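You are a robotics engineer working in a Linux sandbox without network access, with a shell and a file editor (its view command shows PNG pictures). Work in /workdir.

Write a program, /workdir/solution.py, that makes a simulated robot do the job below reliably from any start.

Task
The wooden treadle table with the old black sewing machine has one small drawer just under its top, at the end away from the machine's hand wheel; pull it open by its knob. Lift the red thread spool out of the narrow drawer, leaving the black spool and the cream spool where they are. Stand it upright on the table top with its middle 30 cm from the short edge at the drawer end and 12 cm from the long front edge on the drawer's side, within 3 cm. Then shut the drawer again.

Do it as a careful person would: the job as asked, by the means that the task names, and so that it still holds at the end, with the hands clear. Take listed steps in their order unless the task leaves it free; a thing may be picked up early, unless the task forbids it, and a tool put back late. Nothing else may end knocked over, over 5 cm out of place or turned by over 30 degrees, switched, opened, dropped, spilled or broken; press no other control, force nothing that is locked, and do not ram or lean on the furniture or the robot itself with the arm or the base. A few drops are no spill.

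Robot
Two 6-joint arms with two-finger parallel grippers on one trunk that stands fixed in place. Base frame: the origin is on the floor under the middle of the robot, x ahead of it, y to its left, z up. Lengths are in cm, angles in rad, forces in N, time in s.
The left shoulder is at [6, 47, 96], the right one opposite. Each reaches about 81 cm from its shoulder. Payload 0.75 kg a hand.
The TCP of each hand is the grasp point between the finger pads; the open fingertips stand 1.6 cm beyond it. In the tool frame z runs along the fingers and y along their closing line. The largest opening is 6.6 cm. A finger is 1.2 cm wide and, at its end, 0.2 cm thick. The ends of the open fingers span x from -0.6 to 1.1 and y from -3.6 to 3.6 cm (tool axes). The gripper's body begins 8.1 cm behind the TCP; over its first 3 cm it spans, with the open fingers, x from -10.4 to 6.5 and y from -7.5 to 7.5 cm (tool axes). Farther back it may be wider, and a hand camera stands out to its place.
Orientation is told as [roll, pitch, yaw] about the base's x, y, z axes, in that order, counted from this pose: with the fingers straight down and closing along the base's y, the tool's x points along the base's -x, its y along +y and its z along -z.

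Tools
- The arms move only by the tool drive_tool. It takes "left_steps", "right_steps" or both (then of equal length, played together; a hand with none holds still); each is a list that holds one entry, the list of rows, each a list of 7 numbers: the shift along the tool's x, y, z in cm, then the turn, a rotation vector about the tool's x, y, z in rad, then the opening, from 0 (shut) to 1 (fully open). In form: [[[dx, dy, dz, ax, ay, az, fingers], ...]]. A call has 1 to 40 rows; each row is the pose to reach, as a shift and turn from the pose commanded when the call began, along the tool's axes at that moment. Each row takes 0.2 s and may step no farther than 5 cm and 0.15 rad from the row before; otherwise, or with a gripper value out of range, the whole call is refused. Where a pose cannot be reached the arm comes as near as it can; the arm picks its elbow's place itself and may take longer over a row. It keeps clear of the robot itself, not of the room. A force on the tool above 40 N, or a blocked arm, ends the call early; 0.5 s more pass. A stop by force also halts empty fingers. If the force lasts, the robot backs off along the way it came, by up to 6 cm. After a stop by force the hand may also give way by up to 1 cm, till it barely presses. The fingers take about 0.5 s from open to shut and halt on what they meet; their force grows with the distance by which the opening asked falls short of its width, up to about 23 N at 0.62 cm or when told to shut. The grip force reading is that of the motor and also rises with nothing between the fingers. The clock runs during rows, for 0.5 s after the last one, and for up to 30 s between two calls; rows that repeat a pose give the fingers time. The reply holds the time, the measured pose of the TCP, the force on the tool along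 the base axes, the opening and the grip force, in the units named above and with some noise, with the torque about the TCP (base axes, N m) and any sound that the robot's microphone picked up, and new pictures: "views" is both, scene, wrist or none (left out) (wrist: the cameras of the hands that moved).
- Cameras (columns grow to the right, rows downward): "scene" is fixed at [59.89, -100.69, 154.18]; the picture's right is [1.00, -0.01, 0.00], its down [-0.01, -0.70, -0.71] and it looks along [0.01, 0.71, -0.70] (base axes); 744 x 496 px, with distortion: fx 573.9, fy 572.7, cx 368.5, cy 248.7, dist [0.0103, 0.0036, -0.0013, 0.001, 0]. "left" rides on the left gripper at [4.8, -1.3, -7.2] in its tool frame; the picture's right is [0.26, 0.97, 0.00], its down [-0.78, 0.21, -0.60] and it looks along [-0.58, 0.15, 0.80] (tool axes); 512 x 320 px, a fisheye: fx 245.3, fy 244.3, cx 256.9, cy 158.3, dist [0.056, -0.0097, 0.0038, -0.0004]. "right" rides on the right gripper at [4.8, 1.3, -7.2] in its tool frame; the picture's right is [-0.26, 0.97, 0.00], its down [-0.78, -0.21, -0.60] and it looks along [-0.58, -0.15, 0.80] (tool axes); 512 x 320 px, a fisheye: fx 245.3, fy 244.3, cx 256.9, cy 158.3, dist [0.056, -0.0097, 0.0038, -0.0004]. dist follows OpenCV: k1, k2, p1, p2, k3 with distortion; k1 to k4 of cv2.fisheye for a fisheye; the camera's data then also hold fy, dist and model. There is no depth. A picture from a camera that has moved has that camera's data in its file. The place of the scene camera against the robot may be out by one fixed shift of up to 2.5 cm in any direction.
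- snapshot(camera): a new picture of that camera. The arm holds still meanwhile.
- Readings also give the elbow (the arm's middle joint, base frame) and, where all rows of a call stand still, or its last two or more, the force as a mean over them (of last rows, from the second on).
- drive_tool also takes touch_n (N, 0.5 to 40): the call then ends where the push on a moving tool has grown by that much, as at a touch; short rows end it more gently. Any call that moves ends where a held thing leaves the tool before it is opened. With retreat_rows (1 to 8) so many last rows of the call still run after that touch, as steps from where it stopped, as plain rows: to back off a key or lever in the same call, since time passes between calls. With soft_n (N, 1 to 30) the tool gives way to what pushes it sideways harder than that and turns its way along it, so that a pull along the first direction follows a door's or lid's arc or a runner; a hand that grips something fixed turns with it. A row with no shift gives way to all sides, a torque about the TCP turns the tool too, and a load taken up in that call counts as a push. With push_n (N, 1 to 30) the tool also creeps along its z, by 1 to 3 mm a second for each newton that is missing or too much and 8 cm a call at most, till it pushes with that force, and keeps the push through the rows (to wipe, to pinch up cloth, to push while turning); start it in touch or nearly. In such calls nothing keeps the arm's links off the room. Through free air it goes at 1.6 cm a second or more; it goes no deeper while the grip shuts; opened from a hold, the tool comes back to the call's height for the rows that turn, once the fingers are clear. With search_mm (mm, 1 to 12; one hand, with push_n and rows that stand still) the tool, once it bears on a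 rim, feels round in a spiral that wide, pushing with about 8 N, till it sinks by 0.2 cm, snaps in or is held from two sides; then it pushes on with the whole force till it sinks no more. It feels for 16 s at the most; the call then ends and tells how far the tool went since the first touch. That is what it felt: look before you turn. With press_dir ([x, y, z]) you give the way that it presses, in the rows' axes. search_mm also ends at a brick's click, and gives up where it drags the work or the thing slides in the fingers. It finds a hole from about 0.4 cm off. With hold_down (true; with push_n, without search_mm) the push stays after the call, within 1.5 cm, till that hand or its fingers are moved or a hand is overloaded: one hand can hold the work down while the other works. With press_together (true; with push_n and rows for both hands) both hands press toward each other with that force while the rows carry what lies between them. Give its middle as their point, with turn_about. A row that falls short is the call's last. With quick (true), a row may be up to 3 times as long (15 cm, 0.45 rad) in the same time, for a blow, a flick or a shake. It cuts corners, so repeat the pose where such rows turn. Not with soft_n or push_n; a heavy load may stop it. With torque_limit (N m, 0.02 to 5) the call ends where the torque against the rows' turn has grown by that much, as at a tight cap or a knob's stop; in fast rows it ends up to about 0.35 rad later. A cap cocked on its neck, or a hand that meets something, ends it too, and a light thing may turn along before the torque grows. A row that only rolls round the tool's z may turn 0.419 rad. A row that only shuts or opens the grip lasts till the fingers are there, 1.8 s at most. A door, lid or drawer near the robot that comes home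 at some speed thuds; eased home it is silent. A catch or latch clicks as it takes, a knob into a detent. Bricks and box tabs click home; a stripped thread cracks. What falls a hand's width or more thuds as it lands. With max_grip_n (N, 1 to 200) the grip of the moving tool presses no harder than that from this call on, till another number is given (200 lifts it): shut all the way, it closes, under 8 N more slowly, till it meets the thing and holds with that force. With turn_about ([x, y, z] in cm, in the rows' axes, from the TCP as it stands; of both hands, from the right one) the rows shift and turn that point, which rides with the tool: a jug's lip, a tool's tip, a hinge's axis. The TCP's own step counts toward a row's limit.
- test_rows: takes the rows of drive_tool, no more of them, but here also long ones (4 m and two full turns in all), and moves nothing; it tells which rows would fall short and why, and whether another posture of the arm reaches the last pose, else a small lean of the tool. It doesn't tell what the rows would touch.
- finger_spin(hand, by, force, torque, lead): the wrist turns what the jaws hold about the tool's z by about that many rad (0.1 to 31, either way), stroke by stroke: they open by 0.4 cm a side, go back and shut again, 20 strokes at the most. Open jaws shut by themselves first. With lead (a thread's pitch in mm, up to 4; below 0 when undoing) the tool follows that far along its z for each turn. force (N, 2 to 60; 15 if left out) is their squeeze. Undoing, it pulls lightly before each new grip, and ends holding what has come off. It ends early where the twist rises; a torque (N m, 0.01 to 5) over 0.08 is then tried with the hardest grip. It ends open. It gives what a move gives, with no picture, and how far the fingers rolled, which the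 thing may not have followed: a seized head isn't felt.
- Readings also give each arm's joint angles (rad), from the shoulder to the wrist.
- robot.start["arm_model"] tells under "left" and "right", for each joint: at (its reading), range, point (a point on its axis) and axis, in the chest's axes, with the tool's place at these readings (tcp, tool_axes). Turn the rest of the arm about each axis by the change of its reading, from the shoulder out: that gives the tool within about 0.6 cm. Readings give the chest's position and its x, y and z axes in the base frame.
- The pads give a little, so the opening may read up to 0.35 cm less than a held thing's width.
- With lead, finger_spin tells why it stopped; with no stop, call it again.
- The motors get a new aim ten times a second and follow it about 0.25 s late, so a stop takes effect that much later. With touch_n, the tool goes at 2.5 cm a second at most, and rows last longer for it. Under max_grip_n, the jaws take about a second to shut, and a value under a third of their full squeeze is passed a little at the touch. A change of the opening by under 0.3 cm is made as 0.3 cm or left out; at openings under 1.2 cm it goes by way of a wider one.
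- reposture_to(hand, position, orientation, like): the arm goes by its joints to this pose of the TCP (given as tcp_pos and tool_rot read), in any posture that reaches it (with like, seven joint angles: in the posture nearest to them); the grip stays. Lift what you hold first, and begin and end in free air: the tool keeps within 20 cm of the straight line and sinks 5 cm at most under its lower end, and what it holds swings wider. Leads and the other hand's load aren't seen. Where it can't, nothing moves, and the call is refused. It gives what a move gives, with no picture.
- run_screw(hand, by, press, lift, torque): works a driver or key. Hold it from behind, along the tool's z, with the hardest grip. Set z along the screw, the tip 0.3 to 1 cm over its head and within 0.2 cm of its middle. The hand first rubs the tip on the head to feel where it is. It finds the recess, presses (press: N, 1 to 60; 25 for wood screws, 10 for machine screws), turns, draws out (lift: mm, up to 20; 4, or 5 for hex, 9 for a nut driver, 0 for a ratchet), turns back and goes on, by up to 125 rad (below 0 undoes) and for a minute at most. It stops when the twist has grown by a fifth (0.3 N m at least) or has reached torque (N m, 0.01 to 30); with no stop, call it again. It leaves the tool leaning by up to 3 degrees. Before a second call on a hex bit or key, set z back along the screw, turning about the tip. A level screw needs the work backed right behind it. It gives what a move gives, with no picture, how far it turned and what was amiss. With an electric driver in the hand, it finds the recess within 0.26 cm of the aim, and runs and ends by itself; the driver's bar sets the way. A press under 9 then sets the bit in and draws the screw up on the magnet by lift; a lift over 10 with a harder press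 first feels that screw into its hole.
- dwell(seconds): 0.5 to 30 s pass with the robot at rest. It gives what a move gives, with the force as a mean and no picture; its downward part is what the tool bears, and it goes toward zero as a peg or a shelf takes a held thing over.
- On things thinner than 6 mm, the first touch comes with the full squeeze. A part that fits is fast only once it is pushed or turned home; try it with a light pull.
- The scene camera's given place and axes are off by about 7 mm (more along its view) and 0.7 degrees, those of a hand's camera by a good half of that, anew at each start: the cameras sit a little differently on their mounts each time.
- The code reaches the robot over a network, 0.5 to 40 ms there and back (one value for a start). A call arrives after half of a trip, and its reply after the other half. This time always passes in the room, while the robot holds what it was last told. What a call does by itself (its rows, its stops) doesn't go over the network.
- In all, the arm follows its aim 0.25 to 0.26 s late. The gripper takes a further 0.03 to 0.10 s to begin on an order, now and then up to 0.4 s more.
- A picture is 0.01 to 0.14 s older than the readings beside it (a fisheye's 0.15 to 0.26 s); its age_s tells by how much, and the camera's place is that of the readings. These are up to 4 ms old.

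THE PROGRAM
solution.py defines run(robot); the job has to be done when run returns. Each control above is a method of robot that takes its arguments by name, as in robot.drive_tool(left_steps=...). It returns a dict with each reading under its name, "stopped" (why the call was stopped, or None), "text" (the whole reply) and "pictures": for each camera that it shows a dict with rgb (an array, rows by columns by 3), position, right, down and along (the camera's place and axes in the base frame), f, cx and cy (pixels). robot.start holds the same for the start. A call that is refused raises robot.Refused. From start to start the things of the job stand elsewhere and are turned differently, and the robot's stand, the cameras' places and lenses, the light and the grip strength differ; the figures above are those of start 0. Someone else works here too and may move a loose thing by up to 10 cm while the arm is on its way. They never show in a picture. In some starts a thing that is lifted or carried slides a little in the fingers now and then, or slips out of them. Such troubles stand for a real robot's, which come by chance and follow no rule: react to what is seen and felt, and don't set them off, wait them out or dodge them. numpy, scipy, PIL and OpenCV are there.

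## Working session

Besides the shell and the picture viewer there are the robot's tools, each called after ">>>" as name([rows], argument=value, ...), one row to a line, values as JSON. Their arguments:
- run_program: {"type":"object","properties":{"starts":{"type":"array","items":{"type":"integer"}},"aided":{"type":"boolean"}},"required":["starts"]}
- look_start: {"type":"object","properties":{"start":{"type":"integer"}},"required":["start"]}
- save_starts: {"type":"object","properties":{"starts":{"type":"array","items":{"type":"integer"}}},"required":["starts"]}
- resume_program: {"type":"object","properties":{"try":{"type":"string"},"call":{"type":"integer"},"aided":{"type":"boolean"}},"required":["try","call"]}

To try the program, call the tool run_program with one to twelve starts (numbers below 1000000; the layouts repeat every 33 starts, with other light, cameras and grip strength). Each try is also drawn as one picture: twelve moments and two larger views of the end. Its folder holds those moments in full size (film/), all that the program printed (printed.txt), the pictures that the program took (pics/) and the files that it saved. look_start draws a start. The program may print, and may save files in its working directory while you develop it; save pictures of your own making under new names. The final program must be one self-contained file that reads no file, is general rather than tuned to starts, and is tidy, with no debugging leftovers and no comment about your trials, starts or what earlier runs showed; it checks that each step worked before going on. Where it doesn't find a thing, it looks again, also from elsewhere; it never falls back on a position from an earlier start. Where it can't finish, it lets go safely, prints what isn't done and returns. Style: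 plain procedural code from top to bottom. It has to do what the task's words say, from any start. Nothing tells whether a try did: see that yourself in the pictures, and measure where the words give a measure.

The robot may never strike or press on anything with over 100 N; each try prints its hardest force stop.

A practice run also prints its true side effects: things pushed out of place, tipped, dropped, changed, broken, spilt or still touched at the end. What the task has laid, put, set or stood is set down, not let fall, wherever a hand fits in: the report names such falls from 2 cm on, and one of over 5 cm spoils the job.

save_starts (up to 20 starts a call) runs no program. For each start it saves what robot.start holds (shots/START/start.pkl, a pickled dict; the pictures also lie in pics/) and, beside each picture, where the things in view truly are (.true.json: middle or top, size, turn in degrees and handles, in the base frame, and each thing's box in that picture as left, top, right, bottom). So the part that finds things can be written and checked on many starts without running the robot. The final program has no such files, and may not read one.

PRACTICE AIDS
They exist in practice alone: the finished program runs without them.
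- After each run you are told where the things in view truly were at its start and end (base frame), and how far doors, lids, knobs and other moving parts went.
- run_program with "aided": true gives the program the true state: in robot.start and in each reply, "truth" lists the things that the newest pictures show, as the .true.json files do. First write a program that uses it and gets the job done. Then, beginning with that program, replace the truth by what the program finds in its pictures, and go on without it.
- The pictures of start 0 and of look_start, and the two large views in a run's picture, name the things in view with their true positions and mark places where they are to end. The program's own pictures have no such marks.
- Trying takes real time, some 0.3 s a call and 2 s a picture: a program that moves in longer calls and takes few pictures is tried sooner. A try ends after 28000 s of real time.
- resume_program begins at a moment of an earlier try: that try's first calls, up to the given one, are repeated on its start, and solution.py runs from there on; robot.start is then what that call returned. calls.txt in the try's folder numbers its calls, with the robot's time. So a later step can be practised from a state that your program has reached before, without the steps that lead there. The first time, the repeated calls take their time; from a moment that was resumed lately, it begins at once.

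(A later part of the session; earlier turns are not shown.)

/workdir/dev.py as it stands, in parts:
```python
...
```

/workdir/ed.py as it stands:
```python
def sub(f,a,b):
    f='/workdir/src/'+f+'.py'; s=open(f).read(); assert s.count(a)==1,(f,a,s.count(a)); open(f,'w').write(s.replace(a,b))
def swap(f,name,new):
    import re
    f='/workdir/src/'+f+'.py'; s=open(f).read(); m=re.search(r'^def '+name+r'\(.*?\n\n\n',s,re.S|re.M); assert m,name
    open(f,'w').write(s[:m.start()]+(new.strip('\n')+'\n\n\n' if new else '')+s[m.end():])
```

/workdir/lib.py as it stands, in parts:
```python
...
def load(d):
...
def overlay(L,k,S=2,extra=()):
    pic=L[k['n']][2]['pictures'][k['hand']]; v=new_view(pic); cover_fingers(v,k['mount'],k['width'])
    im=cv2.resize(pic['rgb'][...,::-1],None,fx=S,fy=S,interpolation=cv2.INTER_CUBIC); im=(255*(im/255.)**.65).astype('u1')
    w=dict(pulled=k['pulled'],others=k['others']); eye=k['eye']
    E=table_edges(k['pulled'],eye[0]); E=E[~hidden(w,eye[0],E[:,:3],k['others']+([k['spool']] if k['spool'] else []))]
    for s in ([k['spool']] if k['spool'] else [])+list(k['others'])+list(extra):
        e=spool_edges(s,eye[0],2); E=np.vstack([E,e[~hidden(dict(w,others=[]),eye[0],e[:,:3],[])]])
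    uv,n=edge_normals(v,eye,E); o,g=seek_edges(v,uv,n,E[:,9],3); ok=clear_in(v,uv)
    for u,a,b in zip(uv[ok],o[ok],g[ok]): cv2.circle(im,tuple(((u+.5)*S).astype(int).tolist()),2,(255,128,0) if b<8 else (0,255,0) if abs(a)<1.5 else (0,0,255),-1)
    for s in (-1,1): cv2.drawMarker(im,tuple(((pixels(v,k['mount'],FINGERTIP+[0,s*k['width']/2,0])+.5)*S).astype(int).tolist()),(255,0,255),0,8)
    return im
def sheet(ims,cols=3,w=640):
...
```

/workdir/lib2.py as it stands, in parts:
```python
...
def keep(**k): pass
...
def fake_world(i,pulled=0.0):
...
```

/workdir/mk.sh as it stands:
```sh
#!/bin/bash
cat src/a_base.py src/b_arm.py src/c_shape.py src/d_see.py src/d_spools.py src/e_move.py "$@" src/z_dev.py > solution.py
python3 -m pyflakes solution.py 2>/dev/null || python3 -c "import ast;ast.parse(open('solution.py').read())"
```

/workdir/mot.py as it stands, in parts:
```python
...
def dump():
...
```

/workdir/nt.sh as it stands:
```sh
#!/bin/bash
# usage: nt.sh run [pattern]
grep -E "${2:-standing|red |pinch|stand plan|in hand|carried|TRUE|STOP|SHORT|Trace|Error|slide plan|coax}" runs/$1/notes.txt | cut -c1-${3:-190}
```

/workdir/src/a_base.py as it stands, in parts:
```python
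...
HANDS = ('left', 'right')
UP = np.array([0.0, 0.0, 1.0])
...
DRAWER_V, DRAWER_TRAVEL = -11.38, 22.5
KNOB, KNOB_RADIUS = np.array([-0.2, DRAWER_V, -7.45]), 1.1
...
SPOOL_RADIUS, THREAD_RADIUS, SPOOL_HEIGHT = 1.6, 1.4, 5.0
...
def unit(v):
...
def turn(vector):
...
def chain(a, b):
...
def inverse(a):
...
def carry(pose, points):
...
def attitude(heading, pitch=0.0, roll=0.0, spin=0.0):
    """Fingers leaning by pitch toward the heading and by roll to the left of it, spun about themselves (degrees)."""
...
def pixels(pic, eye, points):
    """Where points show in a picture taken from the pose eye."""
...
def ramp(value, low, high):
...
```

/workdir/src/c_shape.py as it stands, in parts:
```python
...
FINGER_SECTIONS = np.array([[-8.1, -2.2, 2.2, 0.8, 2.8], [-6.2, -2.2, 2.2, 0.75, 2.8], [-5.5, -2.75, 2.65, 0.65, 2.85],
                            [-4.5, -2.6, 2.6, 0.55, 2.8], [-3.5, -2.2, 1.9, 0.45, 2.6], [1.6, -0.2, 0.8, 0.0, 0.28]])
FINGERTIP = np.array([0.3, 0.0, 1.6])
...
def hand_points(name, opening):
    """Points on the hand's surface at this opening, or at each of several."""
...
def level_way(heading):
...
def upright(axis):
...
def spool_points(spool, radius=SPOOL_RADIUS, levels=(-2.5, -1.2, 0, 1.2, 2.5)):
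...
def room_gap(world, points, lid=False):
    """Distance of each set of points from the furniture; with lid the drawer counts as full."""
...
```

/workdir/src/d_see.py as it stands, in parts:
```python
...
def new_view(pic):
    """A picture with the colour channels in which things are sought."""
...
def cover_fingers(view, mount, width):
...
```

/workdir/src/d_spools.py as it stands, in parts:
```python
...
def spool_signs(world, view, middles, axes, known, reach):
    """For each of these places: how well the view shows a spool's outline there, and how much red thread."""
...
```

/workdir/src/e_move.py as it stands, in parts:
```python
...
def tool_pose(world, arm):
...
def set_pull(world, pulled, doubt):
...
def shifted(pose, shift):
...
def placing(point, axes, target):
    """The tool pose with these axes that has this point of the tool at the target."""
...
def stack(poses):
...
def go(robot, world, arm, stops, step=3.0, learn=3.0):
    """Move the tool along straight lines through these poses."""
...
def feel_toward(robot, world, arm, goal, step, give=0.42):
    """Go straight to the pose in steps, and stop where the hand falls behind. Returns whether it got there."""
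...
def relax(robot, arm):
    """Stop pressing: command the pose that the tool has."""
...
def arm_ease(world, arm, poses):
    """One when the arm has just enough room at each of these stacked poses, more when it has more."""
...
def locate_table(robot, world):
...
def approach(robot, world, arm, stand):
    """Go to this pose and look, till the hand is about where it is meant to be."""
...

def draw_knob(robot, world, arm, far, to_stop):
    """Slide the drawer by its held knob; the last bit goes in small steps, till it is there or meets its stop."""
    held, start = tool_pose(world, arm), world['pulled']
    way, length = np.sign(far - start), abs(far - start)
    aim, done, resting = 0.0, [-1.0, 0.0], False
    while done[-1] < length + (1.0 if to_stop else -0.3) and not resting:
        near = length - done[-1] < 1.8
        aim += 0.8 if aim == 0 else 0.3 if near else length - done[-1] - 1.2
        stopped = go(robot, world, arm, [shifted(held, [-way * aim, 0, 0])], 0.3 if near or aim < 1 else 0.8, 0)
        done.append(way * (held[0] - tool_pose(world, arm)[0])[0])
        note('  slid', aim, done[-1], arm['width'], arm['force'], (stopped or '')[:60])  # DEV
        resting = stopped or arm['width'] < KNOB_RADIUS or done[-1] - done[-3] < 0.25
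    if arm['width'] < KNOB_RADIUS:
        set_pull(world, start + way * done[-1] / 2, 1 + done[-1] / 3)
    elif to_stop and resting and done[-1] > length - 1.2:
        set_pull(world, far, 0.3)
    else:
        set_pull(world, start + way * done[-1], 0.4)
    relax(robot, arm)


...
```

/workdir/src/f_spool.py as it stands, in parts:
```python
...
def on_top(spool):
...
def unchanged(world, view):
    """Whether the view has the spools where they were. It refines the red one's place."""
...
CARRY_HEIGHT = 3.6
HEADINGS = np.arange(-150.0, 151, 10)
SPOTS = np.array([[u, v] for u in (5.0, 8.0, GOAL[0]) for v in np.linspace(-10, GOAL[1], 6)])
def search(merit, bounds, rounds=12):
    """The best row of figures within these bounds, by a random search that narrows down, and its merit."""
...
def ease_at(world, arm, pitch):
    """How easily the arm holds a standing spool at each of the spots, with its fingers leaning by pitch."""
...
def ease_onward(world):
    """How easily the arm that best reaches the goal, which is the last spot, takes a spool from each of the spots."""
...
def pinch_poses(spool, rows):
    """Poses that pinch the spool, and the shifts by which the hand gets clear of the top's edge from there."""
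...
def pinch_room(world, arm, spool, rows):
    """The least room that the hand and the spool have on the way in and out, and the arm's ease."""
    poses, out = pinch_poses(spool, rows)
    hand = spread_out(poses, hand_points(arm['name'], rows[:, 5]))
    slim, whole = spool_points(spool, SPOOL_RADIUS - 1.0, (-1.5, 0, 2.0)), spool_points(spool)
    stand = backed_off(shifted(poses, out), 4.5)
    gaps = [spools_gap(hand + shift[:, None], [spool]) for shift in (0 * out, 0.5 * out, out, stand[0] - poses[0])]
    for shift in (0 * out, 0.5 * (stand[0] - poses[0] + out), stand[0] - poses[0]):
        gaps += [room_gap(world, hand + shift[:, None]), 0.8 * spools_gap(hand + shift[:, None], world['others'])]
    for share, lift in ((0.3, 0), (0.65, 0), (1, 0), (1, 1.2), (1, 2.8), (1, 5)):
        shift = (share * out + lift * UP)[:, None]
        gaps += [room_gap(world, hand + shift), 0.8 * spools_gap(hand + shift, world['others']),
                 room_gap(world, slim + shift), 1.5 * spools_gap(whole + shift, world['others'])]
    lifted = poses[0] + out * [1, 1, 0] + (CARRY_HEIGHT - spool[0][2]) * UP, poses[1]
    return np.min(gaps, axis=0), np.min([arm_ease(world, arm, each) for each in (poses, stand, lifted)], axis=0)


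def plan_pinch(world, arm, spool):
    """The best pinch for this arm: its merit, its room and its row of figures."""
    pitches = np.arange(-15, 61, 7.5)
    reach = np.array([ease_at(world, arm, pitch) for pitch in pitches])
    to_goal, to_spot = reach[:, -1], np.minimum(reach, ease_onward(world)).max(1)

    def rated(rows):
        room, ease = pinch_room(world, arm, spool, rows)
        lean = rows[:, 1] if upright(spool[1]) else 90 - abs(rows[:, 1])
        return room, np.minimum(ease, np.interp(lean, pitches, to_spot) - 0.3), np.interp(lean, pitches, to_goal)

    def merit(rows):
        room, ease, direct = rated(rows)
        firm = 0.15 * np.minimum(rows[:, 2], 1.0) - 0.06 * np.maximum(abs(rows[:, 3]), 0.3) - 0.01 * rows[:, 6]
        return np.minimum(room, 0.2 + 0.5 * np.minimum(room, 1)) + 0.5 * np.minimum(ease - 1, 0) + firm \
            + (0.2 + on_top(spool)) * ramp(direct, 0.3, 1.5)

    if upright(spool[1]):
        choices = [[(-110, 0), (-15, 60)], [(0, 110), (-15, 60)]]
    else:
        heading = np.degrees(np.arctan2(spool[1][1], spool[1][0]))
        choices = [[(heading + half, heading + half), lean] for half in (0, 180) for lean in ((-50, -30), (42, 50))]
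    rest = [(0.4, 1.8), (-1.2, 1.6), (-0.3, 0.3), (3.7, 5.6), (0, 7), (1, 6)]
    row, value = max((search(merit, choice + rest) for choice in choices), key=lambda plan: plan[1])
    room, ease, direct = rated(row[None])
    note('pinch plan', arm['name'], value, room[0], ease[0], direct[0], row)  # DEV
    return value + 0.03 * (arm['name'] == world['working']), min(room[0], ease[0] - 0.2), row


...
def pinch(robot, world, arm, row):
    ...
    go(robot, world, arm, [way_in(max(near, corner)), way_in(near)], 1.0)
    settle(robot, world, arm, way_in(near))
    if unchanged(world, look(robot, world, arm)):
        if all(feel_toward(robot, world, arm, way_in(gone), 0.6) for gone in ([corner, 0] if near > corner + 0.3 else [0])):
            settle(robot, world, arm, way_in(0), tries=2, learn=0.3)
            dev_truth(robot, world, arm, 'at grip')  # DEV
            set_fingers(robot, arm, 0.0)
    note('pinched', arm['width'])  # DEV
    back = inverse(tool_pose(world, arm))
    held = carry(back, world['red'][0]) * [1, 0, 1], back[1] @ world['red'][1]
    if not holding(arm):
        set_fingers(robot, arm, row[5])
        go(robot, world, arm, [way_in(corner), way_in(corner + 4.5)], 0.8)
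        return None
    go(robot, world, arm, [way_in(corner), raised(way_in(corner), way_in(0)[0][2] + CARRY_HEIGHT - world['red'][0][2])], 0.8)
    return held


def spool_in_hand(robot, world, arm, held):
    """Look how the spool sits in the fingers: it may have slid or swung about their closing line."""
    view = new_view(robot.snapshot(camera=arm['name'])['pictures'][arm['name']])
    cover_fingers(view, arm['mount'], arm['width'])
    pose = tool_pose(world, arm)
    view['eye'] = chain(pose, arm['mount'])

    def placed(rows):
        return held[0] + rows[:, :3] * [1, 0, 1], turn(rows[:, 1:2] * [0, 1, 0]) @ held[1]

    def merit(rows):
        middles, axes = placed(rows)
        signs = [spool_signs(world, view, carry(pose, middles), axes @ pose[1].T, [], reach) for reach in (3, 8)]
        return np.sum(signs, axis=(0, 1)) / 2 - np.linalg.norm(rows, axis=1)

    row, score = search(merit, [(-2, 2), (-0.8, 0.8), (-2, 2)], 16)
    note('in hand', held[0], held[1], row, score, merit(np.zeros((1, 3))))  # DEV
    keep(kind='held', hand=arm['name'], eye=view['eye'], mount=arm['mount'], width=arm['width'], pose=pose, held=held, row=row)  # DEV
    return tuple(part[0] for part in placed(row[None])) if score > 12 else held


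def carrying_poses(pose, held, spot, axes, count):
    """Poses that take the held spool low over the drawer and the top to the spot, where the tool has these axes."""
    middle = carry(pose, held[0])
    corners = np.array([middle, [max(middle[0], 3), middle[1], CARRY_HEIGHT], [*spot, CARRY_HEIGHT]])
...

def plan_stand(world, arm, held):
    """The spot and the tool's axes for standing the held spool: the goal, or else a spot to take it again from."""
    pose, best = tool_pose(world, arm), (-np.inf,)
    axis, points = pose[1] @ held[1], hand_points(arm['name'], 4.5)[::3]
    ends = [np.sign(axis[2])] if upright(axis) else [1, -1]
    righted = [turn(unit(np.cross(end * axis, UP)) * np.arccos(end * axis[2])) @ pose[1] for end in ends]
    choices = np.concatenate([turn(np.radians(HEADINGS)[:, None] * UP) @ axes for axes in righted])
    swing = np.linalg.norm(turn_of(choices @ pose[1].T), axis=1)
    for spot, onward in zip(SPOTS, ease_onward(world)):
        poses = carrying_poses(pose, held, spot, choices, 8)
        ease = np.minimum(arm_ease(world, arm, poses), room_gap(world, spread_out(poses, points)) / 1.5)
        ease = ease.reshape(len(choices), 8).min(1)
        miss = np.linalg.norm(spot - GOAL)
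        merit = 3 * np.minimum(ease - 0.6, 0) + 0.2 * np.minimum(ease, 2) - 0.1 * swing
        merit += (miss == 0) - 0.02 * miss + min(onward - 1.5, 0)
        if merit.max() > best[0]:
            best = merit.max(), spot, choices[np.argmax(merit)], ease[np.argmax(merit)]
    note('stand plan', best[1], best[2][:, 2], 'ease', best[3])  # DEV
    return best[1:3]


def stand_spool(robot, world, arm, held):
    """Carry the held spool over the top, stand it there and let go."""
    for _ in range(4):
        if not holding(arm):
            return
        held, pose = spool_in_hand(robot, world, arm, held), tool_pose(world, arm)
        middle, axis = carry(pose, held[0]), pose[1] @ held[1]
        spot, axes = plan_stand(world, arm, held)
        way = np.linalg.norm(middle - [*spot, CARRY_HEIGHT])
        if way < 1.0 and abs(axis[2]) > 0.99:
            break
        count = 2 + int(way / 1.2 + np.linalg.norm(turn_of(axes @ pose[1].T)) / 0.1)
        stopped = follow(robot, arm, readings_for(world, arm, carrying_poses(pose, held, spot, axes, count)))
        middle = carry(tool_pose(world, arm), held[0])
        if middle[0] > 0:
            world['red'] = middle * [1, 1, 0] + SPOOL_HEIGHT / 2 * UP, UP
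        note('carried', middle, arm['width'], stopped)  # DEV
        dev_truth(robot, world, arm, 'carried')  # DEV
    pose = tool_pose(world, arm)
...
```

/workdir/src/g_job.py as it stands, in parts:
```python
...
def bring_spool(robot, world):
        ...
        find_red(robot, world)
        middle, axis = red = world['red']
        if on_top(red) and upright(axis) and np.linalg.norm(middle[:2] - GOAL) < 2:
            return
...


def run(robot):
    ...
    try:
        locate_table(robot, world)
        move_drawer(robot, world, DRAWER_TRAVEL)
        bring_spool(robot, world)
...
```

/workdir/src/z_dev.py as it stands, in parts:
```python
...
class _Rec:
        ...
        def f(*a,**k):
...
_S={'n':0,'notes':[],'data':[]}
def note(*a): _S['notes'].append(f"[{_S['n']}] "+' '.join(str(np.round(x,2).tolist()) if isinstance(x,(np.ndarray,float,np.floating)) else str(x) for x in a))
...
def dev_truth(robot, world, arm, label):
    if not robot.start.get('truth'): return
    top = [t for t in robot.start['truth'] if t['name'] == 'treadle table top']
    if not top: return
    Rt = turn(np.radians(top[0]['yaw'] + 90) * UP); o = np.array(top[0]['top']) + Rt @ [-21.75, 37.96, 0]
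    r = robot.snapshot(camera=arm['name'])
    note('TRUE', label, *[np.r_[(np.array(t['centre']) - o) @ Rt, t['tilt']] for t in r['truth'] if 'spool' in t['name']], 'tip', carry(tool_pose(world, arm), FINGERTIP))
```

```bash
cd /workdir && cat > p10.py <<'E'
from ed import *
sub('f_spool',"HEADINGS = np.arange(-150.0, 151, 10)","HEADINGS = np.arange(-174.0, 175, 12)")
swap('f_spool','plan_pinch','''
def lifted_out(spool, poses, out):
    return poses[0] + out * [1, 1, 0] + (CARRY_HEIGHT - spool[0][2]) * UP, poses[1]


def seen_from(pose, spool):
    """The spool's middle and axis in the frame of a tool that has it between its fingers."""
    return (spool[0] - pose[0]) @ pose[1] * [1, 0, 1], spool[1] @ pose[1]


def plan_pinch(world, arm, spool):
    """The best pinch for this arm: its merit, its room and its row of figures."""
    pitches = np.arange(-45, 61, 7.5)
    reach = np.array([ease_at(world, arm, pitch) for pitch in pitches])
    to_goal, to_spot = reach[:, -1], np.minimum(reach, ease_onward(world)).max(1)

    def merit(rows):
        room, ease = pinch_room(world, arm, spool, rows)
        lean = rows[:, 1] if upright(spool[1]) else 90 - abs(rows[:, 1])
        ease = np.minimum(ease, np.interp(lean, pitches, to_spot) - 0.3)
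        firm = 0.15 * np.minimum(rows[:, 2], 1.0) - 0.06 * np.maximum(abs(rows[:, 3]), 0.3) - 0.01 * rows[:, 6]
        direct = (0.2 + on_top(spool)) * ramp(np.interp(lean, pitches, to_goal), 0.3, 1.5)
        return np.minimum(room, 0.2 + 0.5 * np.minimum(room, 1)) + np.minimum(ease - 1, 0) + firm + direct

    if upright(spool[1]):
        choices = [[headings, leans] for headings in ((-150, -30), (-45, 45), (30, 150)) for leans in ((-45, 0), (0, 60))]
    else:
        heading = np.degrees(np.arctan2(spool[1][1], spool[1][0]))
        choices = [[(heading + half, heading + half), leans] for half in (0, 180) for leans in ((-50, -30), (42, 50))]
    rest, best = [(0.4, 1.8), (-1.2, 1.6), (-0.3, 0.3), (3.7, 5.6), (0, 7), (1, 6)], (-np.inf, -1.0, None)
    for row, value in sorted((search(merit, choice + rest) for choice in choices), key=lambda plan: -plan[1]):
        if value < max(best[0], -0.5):
            break
        (positions, axes), out = pinch_poses(spool, row[None])
        pose, (room, ease) = (positions[0], axes[0]), pinch_room(world, arm, spool, row[None])
        onward = plan_stand(world, arm, lifted_out(spool, pose, out[0]), seen_from(pose, spool))[2]
        note('pinch plan', arm['name'], value, room[0], ease[0], onward, row)  # DEV
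        value += min(onward - 0.7, 0) + 0.03 * (arm['name'] == world['working'])
        if value > best[0]:
            best = value, min(room[0], ease[0], onward), row
    return best
''')
sub('f_spool',"    lifted = poses[0] + out * [1, 1, 0] + (CARRY_HEIGHT - spool[0][2]) * UP, poses[1]\n","    lifted = lifted_out(spool, poses, out)\n")
sub('f_spool',"""    back = inverse(tool_pose(world, arm))
    held = carry(back, world['red'][0]) * [1, 0, 1], back[1] @ world['red'][1]
""","    held = seen_from(tool_pose(world, arm), world['red'])\n")
sub('f_spool',"def plan_stand(world, arm, held):","def plan_stand(world, arm, pose, held):")
sub('f_spool','''the goal, or else a spot to take it again from."""
    pose, best = tool_pose(world, arm), (-np.inf,)''','''the goal, or else a spot to take it again from.

    The ease of the way there comes with them.
    """
    best = (-np.inf,)''')
sub('f_spool',"    note('stand plan', best[1], best[2][:, 2], 'ease', best[3])  # DEV\n    return best[1:3]","    return best[1:]")
sub('f_spool',"        spot, axes = plan_stand(world, arm, held)\n","        spot, axes, ease = plan_stand(world, arm, pose, held)\n        note('stand plan', spot, axes[:, 2], 'ease', ease)  # DEV\n")
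sub('f_spool',"if way < 1.0 and abs(axis[2]) > 0.99:","if ease < 0 or (way < 1.0 and abs(axis[2]) > 0.99):")
sub('g_job',"        middle, axis = red = world['red']\n","        dev_mark(world)  # DEV\n        middle, axis = red = world['red']\n")
E
python3 p10.py; cat >> src/z_dev.py <<'E'
def dev_mark(world):
    _S.setdefault('marks', {})[_S['n']] = _pk.dumps(world); _pk.dump(_S['marks'], open('marks.pkl', 'wb')); note('mark')
def dev_resume(run, n):
    return _pk.loads(_pk.load(open('/workdir/runs/' + run + '/marks.pkl', 'rb'))[n])
E
python3 - <<'E'
s=open('/workdir/src/z_dev.py').read()
s=s.replace("""    if not robot.start.get('truth'): return
    top = [t for t in robot.start['truth'] if t['name'] == 'treadle table top']
    if not top: return
    Rt = turn(np.radians(top[0]['yaw'] + 90) * UP); o = np.array(top[0]['top']) + Rt @ [-21.75, 37.96, 0]
    r = robot.snapshot(camera=arm['name'])
    note('TRUE', label, *[np.r_[(np.array(t['centre']) - o) @ Rt, t['tilt']] for t in r['truth'] if 'spool' in t['name']], 'tip', carry(tool_pose(world, arm), FINGERTIP))
""","""    if 'truth' not in robot.start: return
    for t in robot.start['truth']:
        if t['name'] == 'treadle table top' and 'T' not in world:
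            Rt = turn(np.radians(t['yaw'] + 90) * UP); world['T'] = np.array(t['top']) + Rt @ [-21.75, 37.96, 0], Rt
    if arm is None or 'T' not in world: return
    r = robot.snapshot(camera=arm['name']); o, Rt = world['T']
    found = [np.r_[(np.array(t['centre']) - o) @ Rt, t['tilt'], t['yaw']] for t in r['truth'] if 'spool' in t['name']]
    found.sort(key=lambda f: np.linalg.norm(f[:3] - tool_pose(world, arm)[0]))
    note('TRUE', label, *found[:2], 'tip', carry(tool_pose(world, arm), FINGERTIP))
    return found
""")
open('/workdir/src/z_dev.py','w').write(s)
from ed import *
sub('g_job',"        locate_table(robot, world)\n","        dev_truth(robot, world, None, '')  # DEV\n        locate_table(robot, world)\n")
E
./mk.sh src/f_spool.py src/g_job.py; cat > r7.py <<'E'
from lib2 import *
S=pickle.load(open('survey.pkl','rb'))
import lib2
def pr(*a): print(*[np.round(x,2) if not isinstance(x,str) else x for x in a])
lib2.note=pr
for i in map(int,sys.argv[1:]):
    w=fake_world(i,22.5); w['others']=[(p-[.28,0,0],UP) for p in S[i]['spools'][1:]]; red=(S[i]['spools'][0]-[.28,0,0],UP)
    for n in HANDS:
        t=time.time(); v,room,row=plan_pinch(w,w['arms'][n],red); print(i,n,round(v,2),round(room,2),'%.1fs'%(time.time()-t))
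E
python3 r7.py 21 2 24
```

```text
<string>:246: RuntimeWarning: invalid value encountered in arccos
numpy/linalg/_linalg.py:2431: RuntimeWarning: invalid value encountered in det
  r = _umath_linalg.det(a, signature=signature)
Traceback (most recent call last):
  File "/workdir/r7.py", line 9, in <module>
    t=time.time(); v,room,row=plan_pinch(w,w['arms'][n],red); print(i,n,round(v,2),round(room,2),'%.1fs'%(time.time()-t))
                              ~~~~~~~~~~^^^^^^^^^^^^^^^^^^^^
  File "<string>", line 164, in plan_pinch
  File "<string>", line 248, in plan_stand
  File "<string>", line 43, in turn_of
  File "scipy/spatial/transform/_rotation.pyx", line 1159, in scipy.spatial.transform._rotation.Rotation.from_matrix
numpy.linalg.LinAlgError: SVD did not converge
```

```bash
cd /workdir && python3 - <<'E'
from ed import *
sub('f_spool',"np.arccos(end * axis[2]))","np.arccos(min(end * axis[2], 1)))")
E
./mk.sh src/f_spool.py src/g_job.py; python3 r7.py 21 2 24
```

```text
pinch plan left 0.55 0.72 2.97 0.94 [  5.81 -23.38   0.61   1.59   0.02   4.68   0.16   2.85]
21 left 0.55 0.72 4.0s
21 right -inf -1.0 3.8s
pinch plan left 0.5 0.54 1.01 1.1 [106.98  22.82   0.93   1.6    0.03   4.34   1.11   4.52]
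2 left 0.5 0.54 3.9s
2 right -inf -1.0 3.7s
pinch plan left 0.65 0.85 2.69 1.3 [91.92 23.3   0.81  1.57 -0.02  4.93  0.17  3.09]
24 left 0.65 0.85 3.9s
24 right -inf -1.0 3.7s
```

>>> run_program(starts=[21,8,12,19,1,14], aided=true)

```text
start 21: the program ran to its end; ended at 403 s after 254 calls; force stops 2, the hardest at 66 N; side effects: none; picture: runs/021_start21/film.png
truly, at the start (base frame, cm): treadle table drawer middle [67.2, 4.7, 68.4], slid to 0.0 (shut 0.0, open 22.5); treadle table top top [62.9, -22.6, 76.0], turned -115.0 degrees
truly, at the end (base frame, cm): treadle table drawer middle [67.2, 4.7, 68.4], slid to 0.0 (shut 0.0, open 22.5); thread spool middle [57.5, -10.7, 78.5], turned -91.0 degrees; treadle table top top [62.9, -22.6, 76.0], turned -115.0 degrees; old sewing machine hand wheel middle [64.0, -47.6, 89.2], turned to -0.0 degrees (shut 0.0, open 360.0)
truly, parts that move: treadle table drawer slides from 0 (shut) to 225 (open) mm: 0 at the start, 0 to 225 on the way, 0 at the end; old sewing machine hand wheel turns from 0 (shut) to 360 (open) degrees: -0 at the start, -0 to -0 on the way, -0 at the end

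start 8: the program ran to its end; ended at 107 s after 53 calls; force stops 0; side effects: old spool was dragged, not carried; picture: runs/021_start8/film.png
truly, at the start (base frame, cm): treadle table drawer middle [60.1, -2.3, 68.4], slid to 0.0 (shut 0.0, open 22.5); treadle table top top [55.9, -29.7, 76.0], turned -115.0 degrees; old sewing machine hand wheel middle [56.9, -54.6, 89.2], turned to -0.0 degrees (shut 0.0, open 360.0)
truly, at the end (base frame, cm): treadle table drawer middle [39.7, 7.2, 68.4], slid to 22.5 (shut 0.0, open 22.5); thread spool middle [50.0, 3.6, 69.2], turned -115.0 degrees; treadle table top top [55.9, -29.7, 76.0], turned -115.0 degrees; old sewing machine hand wheel middle [56.9, -54.6, 89.2], turned to -0.0 degrees (shut 0.0, open 360.0)
truly, parts that move: treadle table drawer slides from 0 (shut) to 225 (open) mm: 0 at the start, 0 to 225 on the way, 225 at the end; old sewing machine hand wheel turns from 0 (shut) to 360 (open) degrees: -0 at the start, -0 to -0 on the way, -0 at the end
Not done: no room

start 12: the program ran to its end; ended at 128 s after 71 calls; force stops 0; side effects: old spool was dragged, not carried; picture: runs/021_start12/film.png
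truly, at the start (base frame, cm): treadle table drawer middle [59.1, 5.8, 68.4], slid to 0.0 (shut 0.0, open 22.5); treadle table top top [75.5, -16.5, 76.0], turned -70.0 degrees
truly, at the end (base frame, cm): treadle table drawer middle [38.0, -1.9, 68.4], slid to 22.5 (shut 0.0, open 22.5); thread spool middle [50.3, 5.7, 69.2], turned -115.0 degrees; treadle table top top [75.5, -16.5, 76.0], turned -70.0 degrees
truly, parts that move: treadle table drawer slides from 0 (shut) to 225 (open) mm: 0 at the start, 0 to 225 on the way, 225 at the end
Not done: no room

start 19: the program ran to its end; ended at 98 s after 49 calls; force stops 0; side effects: old spool was dragged, not carried; picture: runs/021_start19/film.png
truly, at the start (base frame, cm): treadle table drawer middle [59.1, 5.8, 68.4], slid to 0.0 (shut 0.0, open 22.5); treadle table top top [75.5, -16.5, 76.0], turned -70.0 degrees
truly, at the end (base frame, cm): treadle table drawer middle [38.0, -1.9, 68.4], slid to 22.5 (shut 0.0, open 22.5); thread spool middle [42.4, 2.8, 69.2], turned 66.0 degrees; treadle table top top [75.5, -16.5, 76.0], turned -70.0 degrees
truly, parts that move: treadle table drawer slides from 0 (shut) to 225 (open) mm: 0 at the start, 0 to 225 on the way, 225 at the end
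Not done: no room

start 1: the program ran to its end; ended at 126 s after 66 calls; force stops 0; side effects: old spool was dragged, not carried; picture: runs/021_start1/film.png
truly, at the start (base frame, cm): treadle table drawer middle [59.1, 5.9, 68.4], slid to 0.0 (shut 0.0, open 22.5); treadle table top top [75.5, -16.5, 76.0], turned -70.0 degrees
truly, at the end (base frame, cm): treadle table drawer middle [38.0, -1.8, 68.4], slid to 22.5 (shut 0.0, open 22.5); thread spool middle [47.8, -1.3, 69.2], turned -4.0 degrees; treadle table top top [75.5, -16.5, 76.0], turned -70.0 degrees
truly, parts that move: treadle table drawer slides from 0 (shut) to 225 (open) mm: 0 at the start, 0 to 225 on the way, 225 at the end
Not done: no room

start 14: the program ran to its end; ended at 99 s after 49 calls; force stops 1, the hardest at 40 N; side effects: old spool was dragged, not carried; picture: runs/021_start14/film.png
truly, at the start (base frame, cm): treadle table drawer middle [60.1, -2.3, 68.4], slid to 0.0 (shut 0.0, open 22.5); treadle table top top [55.9, -29.7, 76.0], turned -115.0 degrees
truly, at the end (base frame, cm): treadle table drawer middle [39.7, 7.2, 68.4], slid to 22.5 (shut 0.0, open 22.5); thread spool middle [48.4, 3.8, 69.2], turned 177.0 degrees; treadle table top top [55.9, -29.7, 76.0], turned -115.0 degrees; old sewing machine hand wheel middle [56.9, -54.6, 89.2], turned to -0.0 degrees (shut 0.0, open 360.0)
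truly, parts that move: treadle table drawer slides from 0 (shut) to 225 (open) mm: 0 at the start, 0 to 225 on the way, 225 at the end; old sewing machine hand wheel turns from 0 (shut) to 360 (open) degrees: -0 at the start, -0 to -0 on the way, -0 at the end
Not done: no room
```

```bash
cd /workdir && ./nt.sh 021_start21 "red |pinch|stand plan|carried|STOP|SHORT|stopped|Trace|Error|slide plan" 150 | grep -v "red in"; grep -h -B3 -i "stopped" runs/021_start14/notes.txt | cut -c1-150; for i in 8 12 19 1 14; do grep mark runs/021_start$i/notes.txt; done; tail -3 runs/021_start8/calls.txt | cut -c1-100
```

```text
[2] slide plan left 17.5 (45, 9, 1.07)
[7] slide plan left 22.5 (50, -45, 0.85)
[35] pinch plan left 0.56 0.63 2.74 0.73 [4.94, -24.26, 0.96, 1.6, 0.0, 4.47, 0.07, 1.1]
[37] red again [-17.18, -11.59, -6.8, 0.04, -0.0, 22.14, 1.0]
[42] red again [-17.18, -11.55, -6.8, 0.0, 0.04, 20.53, 1.0]
[49] pinched 2.99
[51] stand plan [5.0, -18.0] [0.22, -0.1, -0.97] ease -0.44
[91] pinch plan left 0.52 0.7 2.85 0.75 [1.94, -23.97, 0.44, 1.5, -0.1, 4.77, 0.01, 1.93]
[93] red again [-17.42, -11.6, -6.8, 0.04, -0.04, 22.15, 1.0]
[98] red again [-17.42, -11.6, -6.8, 0.0, -0.0, 20.99, 1.0]
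[107] pinched 3.01
[109] stand plan [5.0, -18.0] [0.35, -0.19, -0.92] ease 0.76
[111] carried [4.82, -18.17, 3.49] 2.98 None
[112] TRUE carried [4.62, -18.03, 3.2, 2.0, -68.0] [-9.34, -13.18, -6.8, 0.0, -135.0] tip [4.77, -18.13, 4.82]
[113] stand plan [5.0, -14.0] [0.27, -0.11, -0.96] ease 0.35
[114] carried [5.16, -13.88, 3.66] 2.98 None
[115] TRUE carried [4.96, -13.79, 3.7, 8.0, -61.0] [-9.34, -13.18, -6.8, 0.0, -135.0] tip [5.3, -13.94, 5.32]
[116] stand plan [5.0, -26.0] [0.36, -0.46, -0.81] ease 0.68
[117] carried [5.1, -26.12, 3.71] 2.98 None
[118] TRUE carried [5.28, -26.55, 3.6, 11.0, -92.0] [-9.34, -13.18, -6.8, 0.0, -135.0] tip [5.31, -26.39, 5.32]
[119] stand plan [5.0, -18.0] [0.21, -0.09, -0.97] ease -0.46
[131] red on top [6.0, -27.47, 2.5, 0.0, 0.0, 1.0, 68.58, 29.85]
[131] pinch plan left 0.83 1.15 1.39 1.44 [-41.42, 58.89, 1.28, 0.09, 0.11, 5.6, 0.0, 1.77]
[131] pinch plan right 2.03 1.06 1.89 1.46 [-92.59, -20.82, 1.04, -0.29, -0.03, 5.39, 0.0, 1.0]
[131] pinch plan right 2.03 1.09 1.31 1.59 [12.63, 19.86, 1.22, 0.13, 0.11, 5.59, 0.0, 4.63]
[131] pinch plan right 2.03 1.01 2.4 1.43 [119.34, 48.1, 1.59, 0.08, -0.2, 5.47, 0.0, 5.27]
[143] red again [5.93, -27.74, 2.5, -0.07, -0.27, 13.42, 1.0]
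[148] red again [5.99, -27.74, 2.5, 0.06, 0.0, 13.3, 1.0]
[159] pinched 3.03
[161] stand plan [12.0, -30.0] [0.05, 0.33, -0.94] ease 1.7
[162] carried [11.85, -30.36, 2.77] 3.03 None
[163] TRUE carried [11.77, -29.81, 3.1, 2.0, -100.0] [2.65, -13.1, -6.8, 0.0, -135.0] tip [11.92, -29.79, 1.89]
[164] stand plan [12.0, -30.0] [0.03, 0.77, -0.64] ease 1.43
[165] carried [12.04, -29.74, 4.03] 3.03 None
[166] TRUE carried [11.91, -28.21, 5.2, 30.0, -90.0] [2.65, -13.1, -6.8, 0.0, -135.0] tip [12.1, -27.72, 4.41]
[167] stand plan [12.0, -30.0] [0.12, 0.88, -0.47] ease -0.15
[179] red on top [11.91, -26.97, 2.5, 0.0, 0.0, 1.0, 40.8, 16.56]
[179] pinch plan left -0.35 1.06 -0.01 0.44 [-18.2, 60.0, 0.4, 1.6, -0.03, 5.39, 0.0, 3.34]
[179] pinch plan right 2.03 1.0 1.94 1.76 [-99.91, -27.66, 1.11, 0.22, 0.12, 5.44, 0.0, 1.44]
[181] red again [12.04, -27.17, 2.5, 0.13, -0.2, 12.53, 1.0]
[186] red again [12.03, -27.17, 2.5, -0.01, 0.0, 10.07, 1.0]
[197] pinched 3.06
[199] stand plan [12.0, -30.0] [0.03, 0.47, -0.88] ease 1.68
[200] carried [12.06, -29.99, 3.7] 3.06 None
[201] TRUE carried [11.87, -29.55, 3.7, 0.0, -91.0] [2.65, -13.1, -6.8, 0.0, -135.0] tip [12.1, -29.38, 2.85]
[202] stand plan [12.0, -30.0] [0.08, 0.46, -0.88] ease 1.68
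[213] red on top [11.97, -29.67, 2.5, 0.0, 0.0, 1.0, 41.18, 16.65]
[213] slide plan left 2.51 (25, 18, 1.79)
[218] slide plan left 2.51 (25, 18, 1.79)
[233] slide plan left 0.0 (50, 9, 1.37)
[233] slide plan left 0.0 (50, 9, 1.37)
[248]   slid 4.09 3.51 1.79 [-4.5, 0.8, 6.0] stopped in row 4 (left hand): the force on the tool passed i
[34]   slid 12.53 12.21 2.12 [9.9, -11.0, -21.2] 
[35]   slid 12.83 12.46 2.12 [9.6, -10.8, -19.1] 
[36]   slid 13.13 12.71 2.12 [11.1, -9.0, -19.2] 
[37]   slid 13.43 12.7 2.12 [-0.1, -1.0, 0.0] stopped in row 4 (left hand): the force on the tool passed i
[52] mark
[70] mark
[48] mark
[65] mark
[48] mark
51 90.4 s drive_tool
52 90.5 s snapshot
53 107.0 s drive_tool
```

```bash
cd /workdir && grep -E "^\[(24[1-9]|25)" runs/021_start21/notes.txt | cut -c1-260; grep "in hand" runs/021_start21/notes.txt; cat > r8.py <<'E'
from lib import *
ims=[]
for a in sys.argv[1:]:
  L,D,T=load(a)
  for k in D:
    if k['kind']!='held': continue
    pic=L[k['n']][2]['pictures'][k['hand']]; im=(255*(pic['rgb'][...,::-1]/255.)**.65).astype('u1').copy()
    for row,c in ((np.zeros(3),(0,255,0)),(k['row'],(255,0,255))):
        m=k['held'][0]+row*[1,0,1]; ax=turn(row[1]*np.array([0,1,0]))@k['held'][1]
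        for u in pixels(pic,k['mount'],spool_points((m,ax),levels=(-2.5,2.5))): cv2.circle(im,tuple(u.astype(int).tolist()),2,c,-1)
    cv2.putText(im,str(k['n']),(5,310),0,.7,(255,255,0),2); ims.append(im)
sheet(ims[:12],4,450)
E
python3 r8.py 021_start21
```

```text
[241]   slid 1.99 1.88 1.94 [-14.7, 10.9, 10.7] 
[242]   slid 2.29 2.17 1.93 [-15.8, 12.6, 12.5] 
[243]   slid 2.59 2.53 1.92 [-16.7, 11.3, 13.1] 
[244]   slid 2.89 2.83 1.92 [-16.8, 11.7, 12.0] 
[245]   slid 3.19 2.93 1.9 [-27.0, 19.1, 19.9] 
[246]   slid 3.49 3.09 1.86 [-28.2, 18.4, 20.3] 
[247]   slid 3.79 3.38 1.8 [-28.7, 19.8, 19.4] 
[248]   slid 4.09 3.51 1.79 [-4.5, 0.8, 6.0] stopped in row 4 (left hand): the force on the tool passed i
[253] look left x [0.03, -0.08, 0.31, -0.07, 0.21, -0.14, 0.02] share 0.75 sd [0.2, 0.1, 0.12] pulled 0.02 chi 1.84
[51] in hand [-0.36, -0.0, 2.25] [0.41, -0.0, -0.91] [0.27, 0.18, 0.34] 12.76 [8.76]
[109] in hand [-0.17, -0.0, 2.85] [0.39, 0.0, -0.92] [-0.17, 0.07, 0.09] 11.84 [5.24]
[113] in hand [-0.17, -0.0, 2.85] [0.39, 0.0, -0.92] [-0.17, 0.1, 0.29] 13.03 [4.11]
[116] in hand [-0.34, 0.0, 3.14] [0.3, 0.0, -0.96] [-0.59, -0.32, -0.44] 12.09 [11.67]
[119] in hand [-0.92, 0.0, 2.7] [0.58, 0.0, -0.81] [0.73, 0.39, 0.54] 14.34 [9.03]
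[161] in hand [0.21, -0.0, 0.49] [0.36, -0.0, -0.93] [-0.18, 0.03, 0.09] 15.14 [1.99]
[164] in hand [0.03, 0.0, 0.58] [0.33, -0.0, -0.94] [-1.3, -0.53, -0.3] 12.78 [11.93]
[167] in hand [-1.28, 0.0, 0.28] [0.77, -0.0, -0.64] [-0.21, -0.21, -0.47] 15.62 [12.2]
[199] in hand [0.16, 0.0, 0.56] [0.47, -0.0, -0.88] [-0.02, 0.12, 0.42] 9.84 [2.37]
[202] in hand [0.16, 0.0, 0.56] [0.47, -0.0, -0.88] [-0.53, -0.12, 0.19] 9.29 [1.55]
```

View /workdir/z.png

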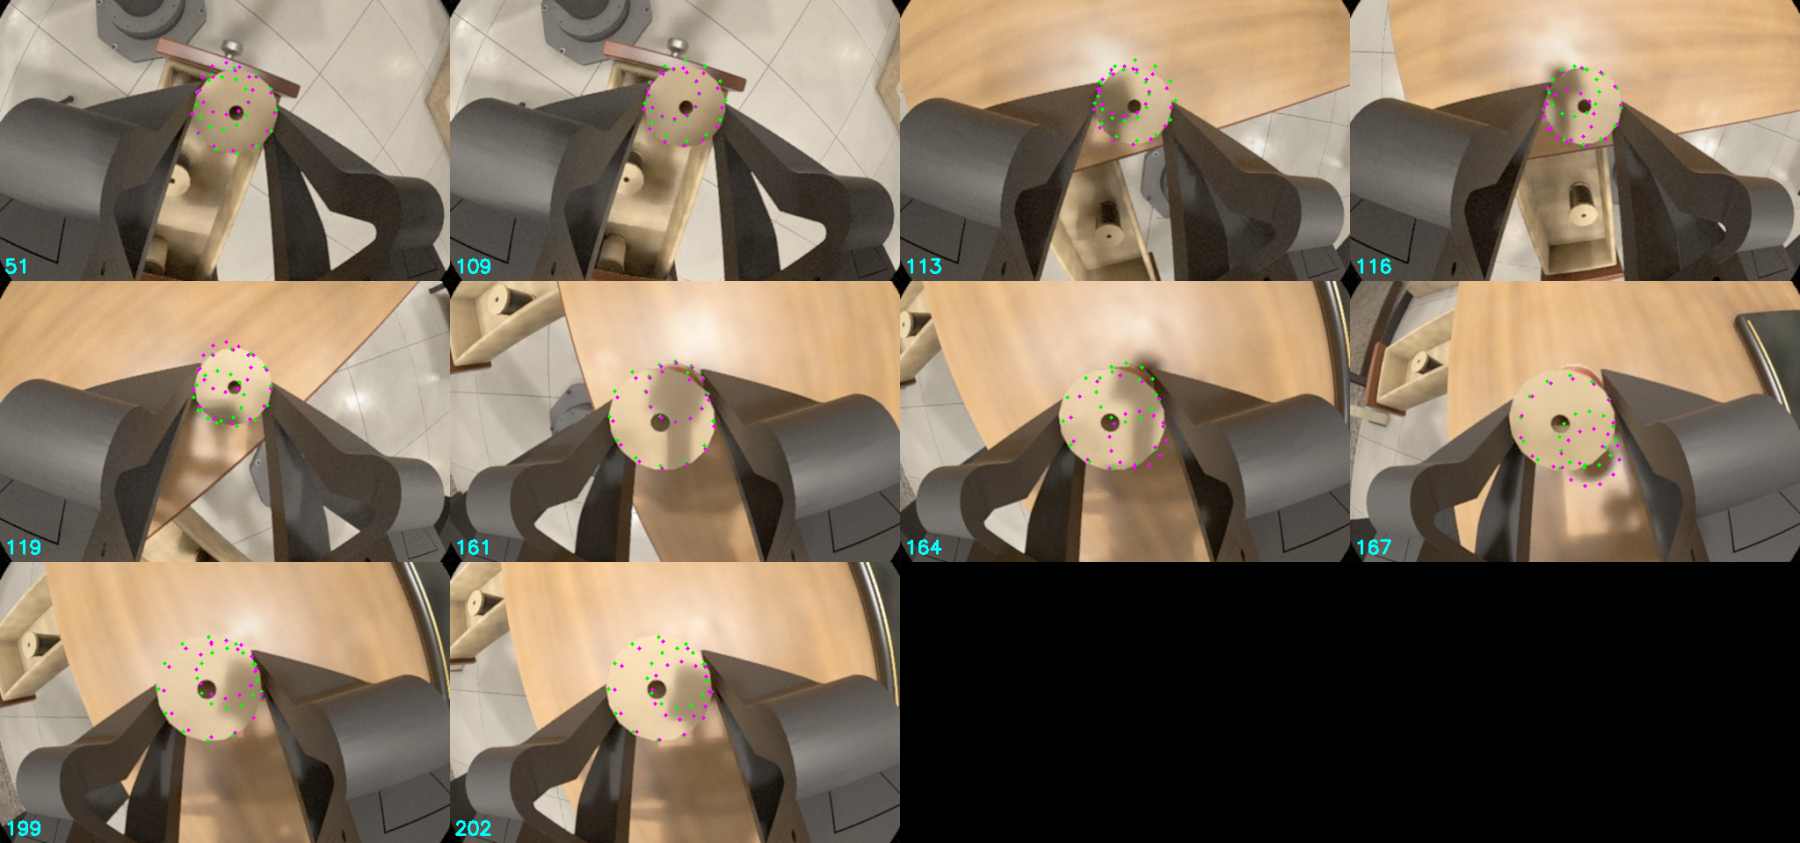

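```bash
cd /workdir && cat > p11.py <<'E'
from ed import *
swap('e_move','draw_knob','''
def draw_knob(robot, world, arm, far, to_stop):
    """Slide the drawer by its held knob; the last bit goes in small steps, till it is there or meets its stop."""
    held, start = tool_pose(world, arm), world['pulled']
    way, length = np.sign(far - start), abs(far - start)
    aim, done, resting = 0.0, [-1.0, 0.0], False
    while done[-1] < length + (0.3 if to_stop else -0.3) and not resting:
        near = length - done[-1] < 1.8
        aim += 0.8 if aim == 0 else 0.3 if near else length - done[-1] - 1.2
        stopped = go(robot, world, arm, [shifted(held, [-way * aim, 0, 0])], 0.3 if near or aim < 1 else 0.8, 0)
        done.append(way * (held[0] - tool_pose(world, arm)[0])[0])
        note('  slid', aim, done[-1], arm['width'], arm['force'], (stopped or '')[:60])  # DEV
        halted = done[-1] - done[-3] < 0.25 or (done[-1] - done[-2] < 0.15 and done[-1] > length - 0.4)
        resting = stopped or halted or arm['width'] < KNOB_RADIUS
    if arm['width'] < KNOB_RADIUS:
        set_pull(world, start + way * done[-1] / 2, 1 + done[-1] / 3)
    else:
        set_pull(world, start + way * done[-1], 0.4)
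    relax(robot, arm)
''')
swap('f_spool','spool_in_hand','''
def spool_in_hand(robot, world, arm, held):
    """Look how the spool sits in the fingers: it may have slid or swung about their closing line."""
    view = new_view(robot.snapshot(camera=arm['name'])['pictures'][arm['name']])
    cover_fingers(view, arm['mount'], arm['width'])
    pose = tool_pose(world, arm)
    view['eye'] = chain(pose, arm['mount'])
    near_end = SPOOL_HEIGHT / 2 * np.sign((arm['mount'][0] - held[0]) @ held[1])

    def placed(rows):
        axes = turn(rows[:, 3:] * [0, 1, 0]) @ held[1]
        return held[0] + rows[:, :3] + near_end * (held[1] - axes), axes

    def merit(rows):
        middles, axes = placed(rows)
        signs = [spool_signs(world, view, carry(pose, middles), axes @ pose[1].T, [], reach) for reach in (3, 8)]
        return np.sum(signs, axis=(0, 1)) / 2 - 2 * np.linalg.norm(rows[:, :3], axis=1) - 15 * abs(rows[:, 3])

    row, score = max((search(merit, np.outer([-size, -0.3, -size, -0.4 * size], [1, -1]), 14) for size in (0.5, 2.0)),
                     key=lambda fit: fit[1])
    note('in hand', held[0], held[1], row, score, merit(np.zeros((1, 4))))  # DEV
    keep(kind='held', hand=arm['name'], mount=arm['mount'], width=arm['width'], pose=pose, held=held, new=tuple(part[0] for part in placed(row[None])))  # DEV
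    return tuple(part[0] for part in placed(row[None])) if score > 10 else held
''')
sub('f_spool',"0.06 * np.maximum(abs(rows[:, 3]), 0.3) - 0.01 * rows[:, 6]","0.09 * np.maximum(abs(rows[:, 3]), 0.3) - 0.01 * rows[:, 6]\n        firm += 0.1 * ramp(lean, -5, 25)")
E
python3 p11.py; cat > e7.py <<'E'
def lower_point(axes, back, across):
    side = -np.sign(axes[2, 1]); z = 1.6 - back
    lo, hi, inn, out = [np.interp(z, FINGER_SECTIONS[:, 0], FINGER_SECTIONS[:, i]) for i in range(1, 5)]
    return np.array([lo + (hi - lo) * across, side * (3.3 + out), z])
def hook(robot, world, arm, heading, pitch, spin, back, press, length):
    axes = attitude(heading, pitch, 0, spin); K = lower_point(axes, back, 0.5); way = level_way(heading)
    def at(lift): return placing(K, axes, world['red'][0] + 1.6 * way + (2.5 + lift) * UP)
    slope = unit(way - np.tan(np.radians(84 - pitch)) * UP)
    stand = shifted(at(0.3), -slope * max((world['red'][0][0] + 4.0) / slope[0], 2))
    pts = hand_points(arm['name'], 6.6)
    note('room', room_gap(world, carry(at(0), pts)), room_gap(world, carry(stand, pts)), 'ease', arm_ease(world, arm, stack([at(0), stand])))
    arm['opening'] = 6.6
    note('unchanged', unchanged(world, approach(robot, world, arm, stand)))
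    note('in', feel_toward(robot, world, arm, at(0.3), 0.8)); dev_truth(robot, world, arm, 'over')
    for lift in np.arange(0.15, -press - 0.01, -0.15):
        go(robot, world, arm, [at(lift)], 0.3, 0); note('down', lift, tool_pose(world, arm)[0] - at(lift)[0], arm['force'])
    dev_truth(robot, world, arm, 'pressed')
    for d in np.arange(0.5, length + 0.01, 0.5):
        goal = shifted(at(-press), -d * way); go(robot, world, arm, [goal], 0.25, 0)
        note('drag', d, tool_pose(world, arm)[0] - goal[0], arm['force']); dev_truth(robot, world, arm, 'drag')
    go(robot, world, arm, [shifted(goal, 0.8 * UP - 0.6 * way)], 0.3); dev_truth(robot, world, arm, 'off')
def run(robot):
    world = dev_resume(*CASE); arm = world['arms'][world['working']]
    hook(robot, world, arm, *ARGS)
E
echo "CASE=('021_start14',48); ARGS=(0,52,-90,0.9,0.3,2.5)" > case.py; ./mk.sh src/f_spool.py e7.py case.py; cat > r9.py <<'E'
from lib2 import *
for i in (14,8,1,12,19,6):
    w=fake_world(i,22.5)
    for n in HANDS:
        print(i,n,*['p%d s%d %s'%(p,s,np.round(arm_ease(w,w['arms'][n],placing(FINGERTIP,attitude(np.array([-25,0,25]),p,0,s),[3,DRAWER_V,-2])),1)) for p in (52,65) for s in (90,-90)],sep=' | ')
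E
python3 r9.py
```

```text
14 | left | p52 s90 [0.6 1.9 2. ] | p52 s-90 [0.6 1.9 1.2] | p65 s90 [0.2 2.9 1.1] | p65 s-90 [0.3 2.9 1.3]
14 | right | p52 s90 [-2.7 -2.7  0.2] | p52 s-90 [-2.8 -2.6  0. ] | p65 s90 [-3.2 -3.5 -0.4] | p65 s-90 [-3.2 -3.4 -0.7]
8 | left | p52 s90 [0.6 1.9 2. ] | p52 s-90 [0.6 1.9 1.2] | p65 s90 [0.2 2.9 1.1] | p65 s-90 [0.3 2.9 1.3]
8 | right | p52 s90 [-2.7 -2.7  0.2] | p52 s-90 [-2.8 -2.6  0. ] | p65 s90 [-3.2 -3.5 -0.4] | p65 s-90 [-3.2 -3.4 -0.7]
1 | left | p52 s90 [ 2.6 -0.6 -2.6] | p52 s-90 [ 1.4 -0.2 -2.6] | p65 s90 [ 1.7 -1.9 -3.4] | p65 s-90 [ 1.8 -1.5 -3.4]
1 | right | p52 s90 [0.2 1.1 0. ] | p52 s-90 [-0.1  2.5  0. ] | p65 s90 [-0.7  1.9  0.1] | p65 s-90 [-1.   1.8  0.3]
12 | left | p52 s90 [ 2.6 -0.6 -2.6] | p52 s-90 [ 1.4 -0.2 -2.6] | p65 s90 [ 1.7 -1.9 -3.4] | p65 s-90 [ 1.8 -1.5 -3.4]
12 | right | p52 s90 [0.2 1.1 0. ] | p52 s-90 [-0.1  2.5  0. ] | p65 s90 [-0.7  1.9  0.1] | p65 s-90 [-1.   1.8  0.3]
19 | left | p52 s90 [ 2.6 -0.6 -2.6] | p52 s-90 [ 1.4 -0.2 -2.6] | p65 s90 [ 1.7 -1.9 -3.4] | p65 s-90 [ 1.8 -1.5 -3.4]
19 | right | p52 s90 [0.2 1.1 0. ] | p52 s-90 [-0.1  2.5  0. ] | p65 s90 [-0.7  1.9  0.1] | p65 s-90 [-1.   1.8  0.3]
6 | left | p52 s90 [ 3.9  1.6 -2.7] | p52 s-90 [ 2.5  1.7 -2.8] | p65 s90 [ 2.9  0.5 -3.5] | p65 s-90 [ 3.   0.7 -3.6]
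6 | right | p52 s90 [-2.7 -0.4 -0.4] | p52 s-90 [-2.7  0.8 -0.3] | p65 s90 [-3.6  0.4  1.1] | p65 s-90 [-3.6  0.3  1.3]
```

>>> resume_program(try="021_start14", call=48, aided=true)

```text
start 14: the program ran to its end; ended at 115 s after 24 calls; force stops 9, the hardest at 56 N; side effects: old spool was dragged, not carried; picture: runs/022_start14/film.png
truly, at the start (base frame, cm): treadle table drawer middle [60.1, -2.3, 68.4], slid to 0.0 (shut 0.0, open 22.5); treadle table top top [55.9, -29.7, 76.0], turned -115.0 degrees
truly, at the end (base frame, cm): treadle table drawer middle [39.7, 7.2, 68.4], slid to 22.5 (shut 0.0, open 22.5); thread spool middle [48.4, 3.9, 69.2], turned 175.0 degrees; treadle table top top [55.9, -29.7, 76.0], turned -115.0 degrees; thread spool middle [40.9, 3.5, 69.2], turned -133.0 degrees; old sewing machine hand wheel middle [56.9, -54.6, 89.2], turned to -0.0 degrees (shut 0.0, open 360.0)
truly, parts that move: treadle table drawer slides from 0 (shut) to 225 (open) mm: 0 at the start, 0 to 225 on the way, 225 at the end; old sewing machine hand wheel turns from 0 (shut) to 360 (open) degrees: -0 at the start, -0 to -0 on the way, -0 at the end
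```

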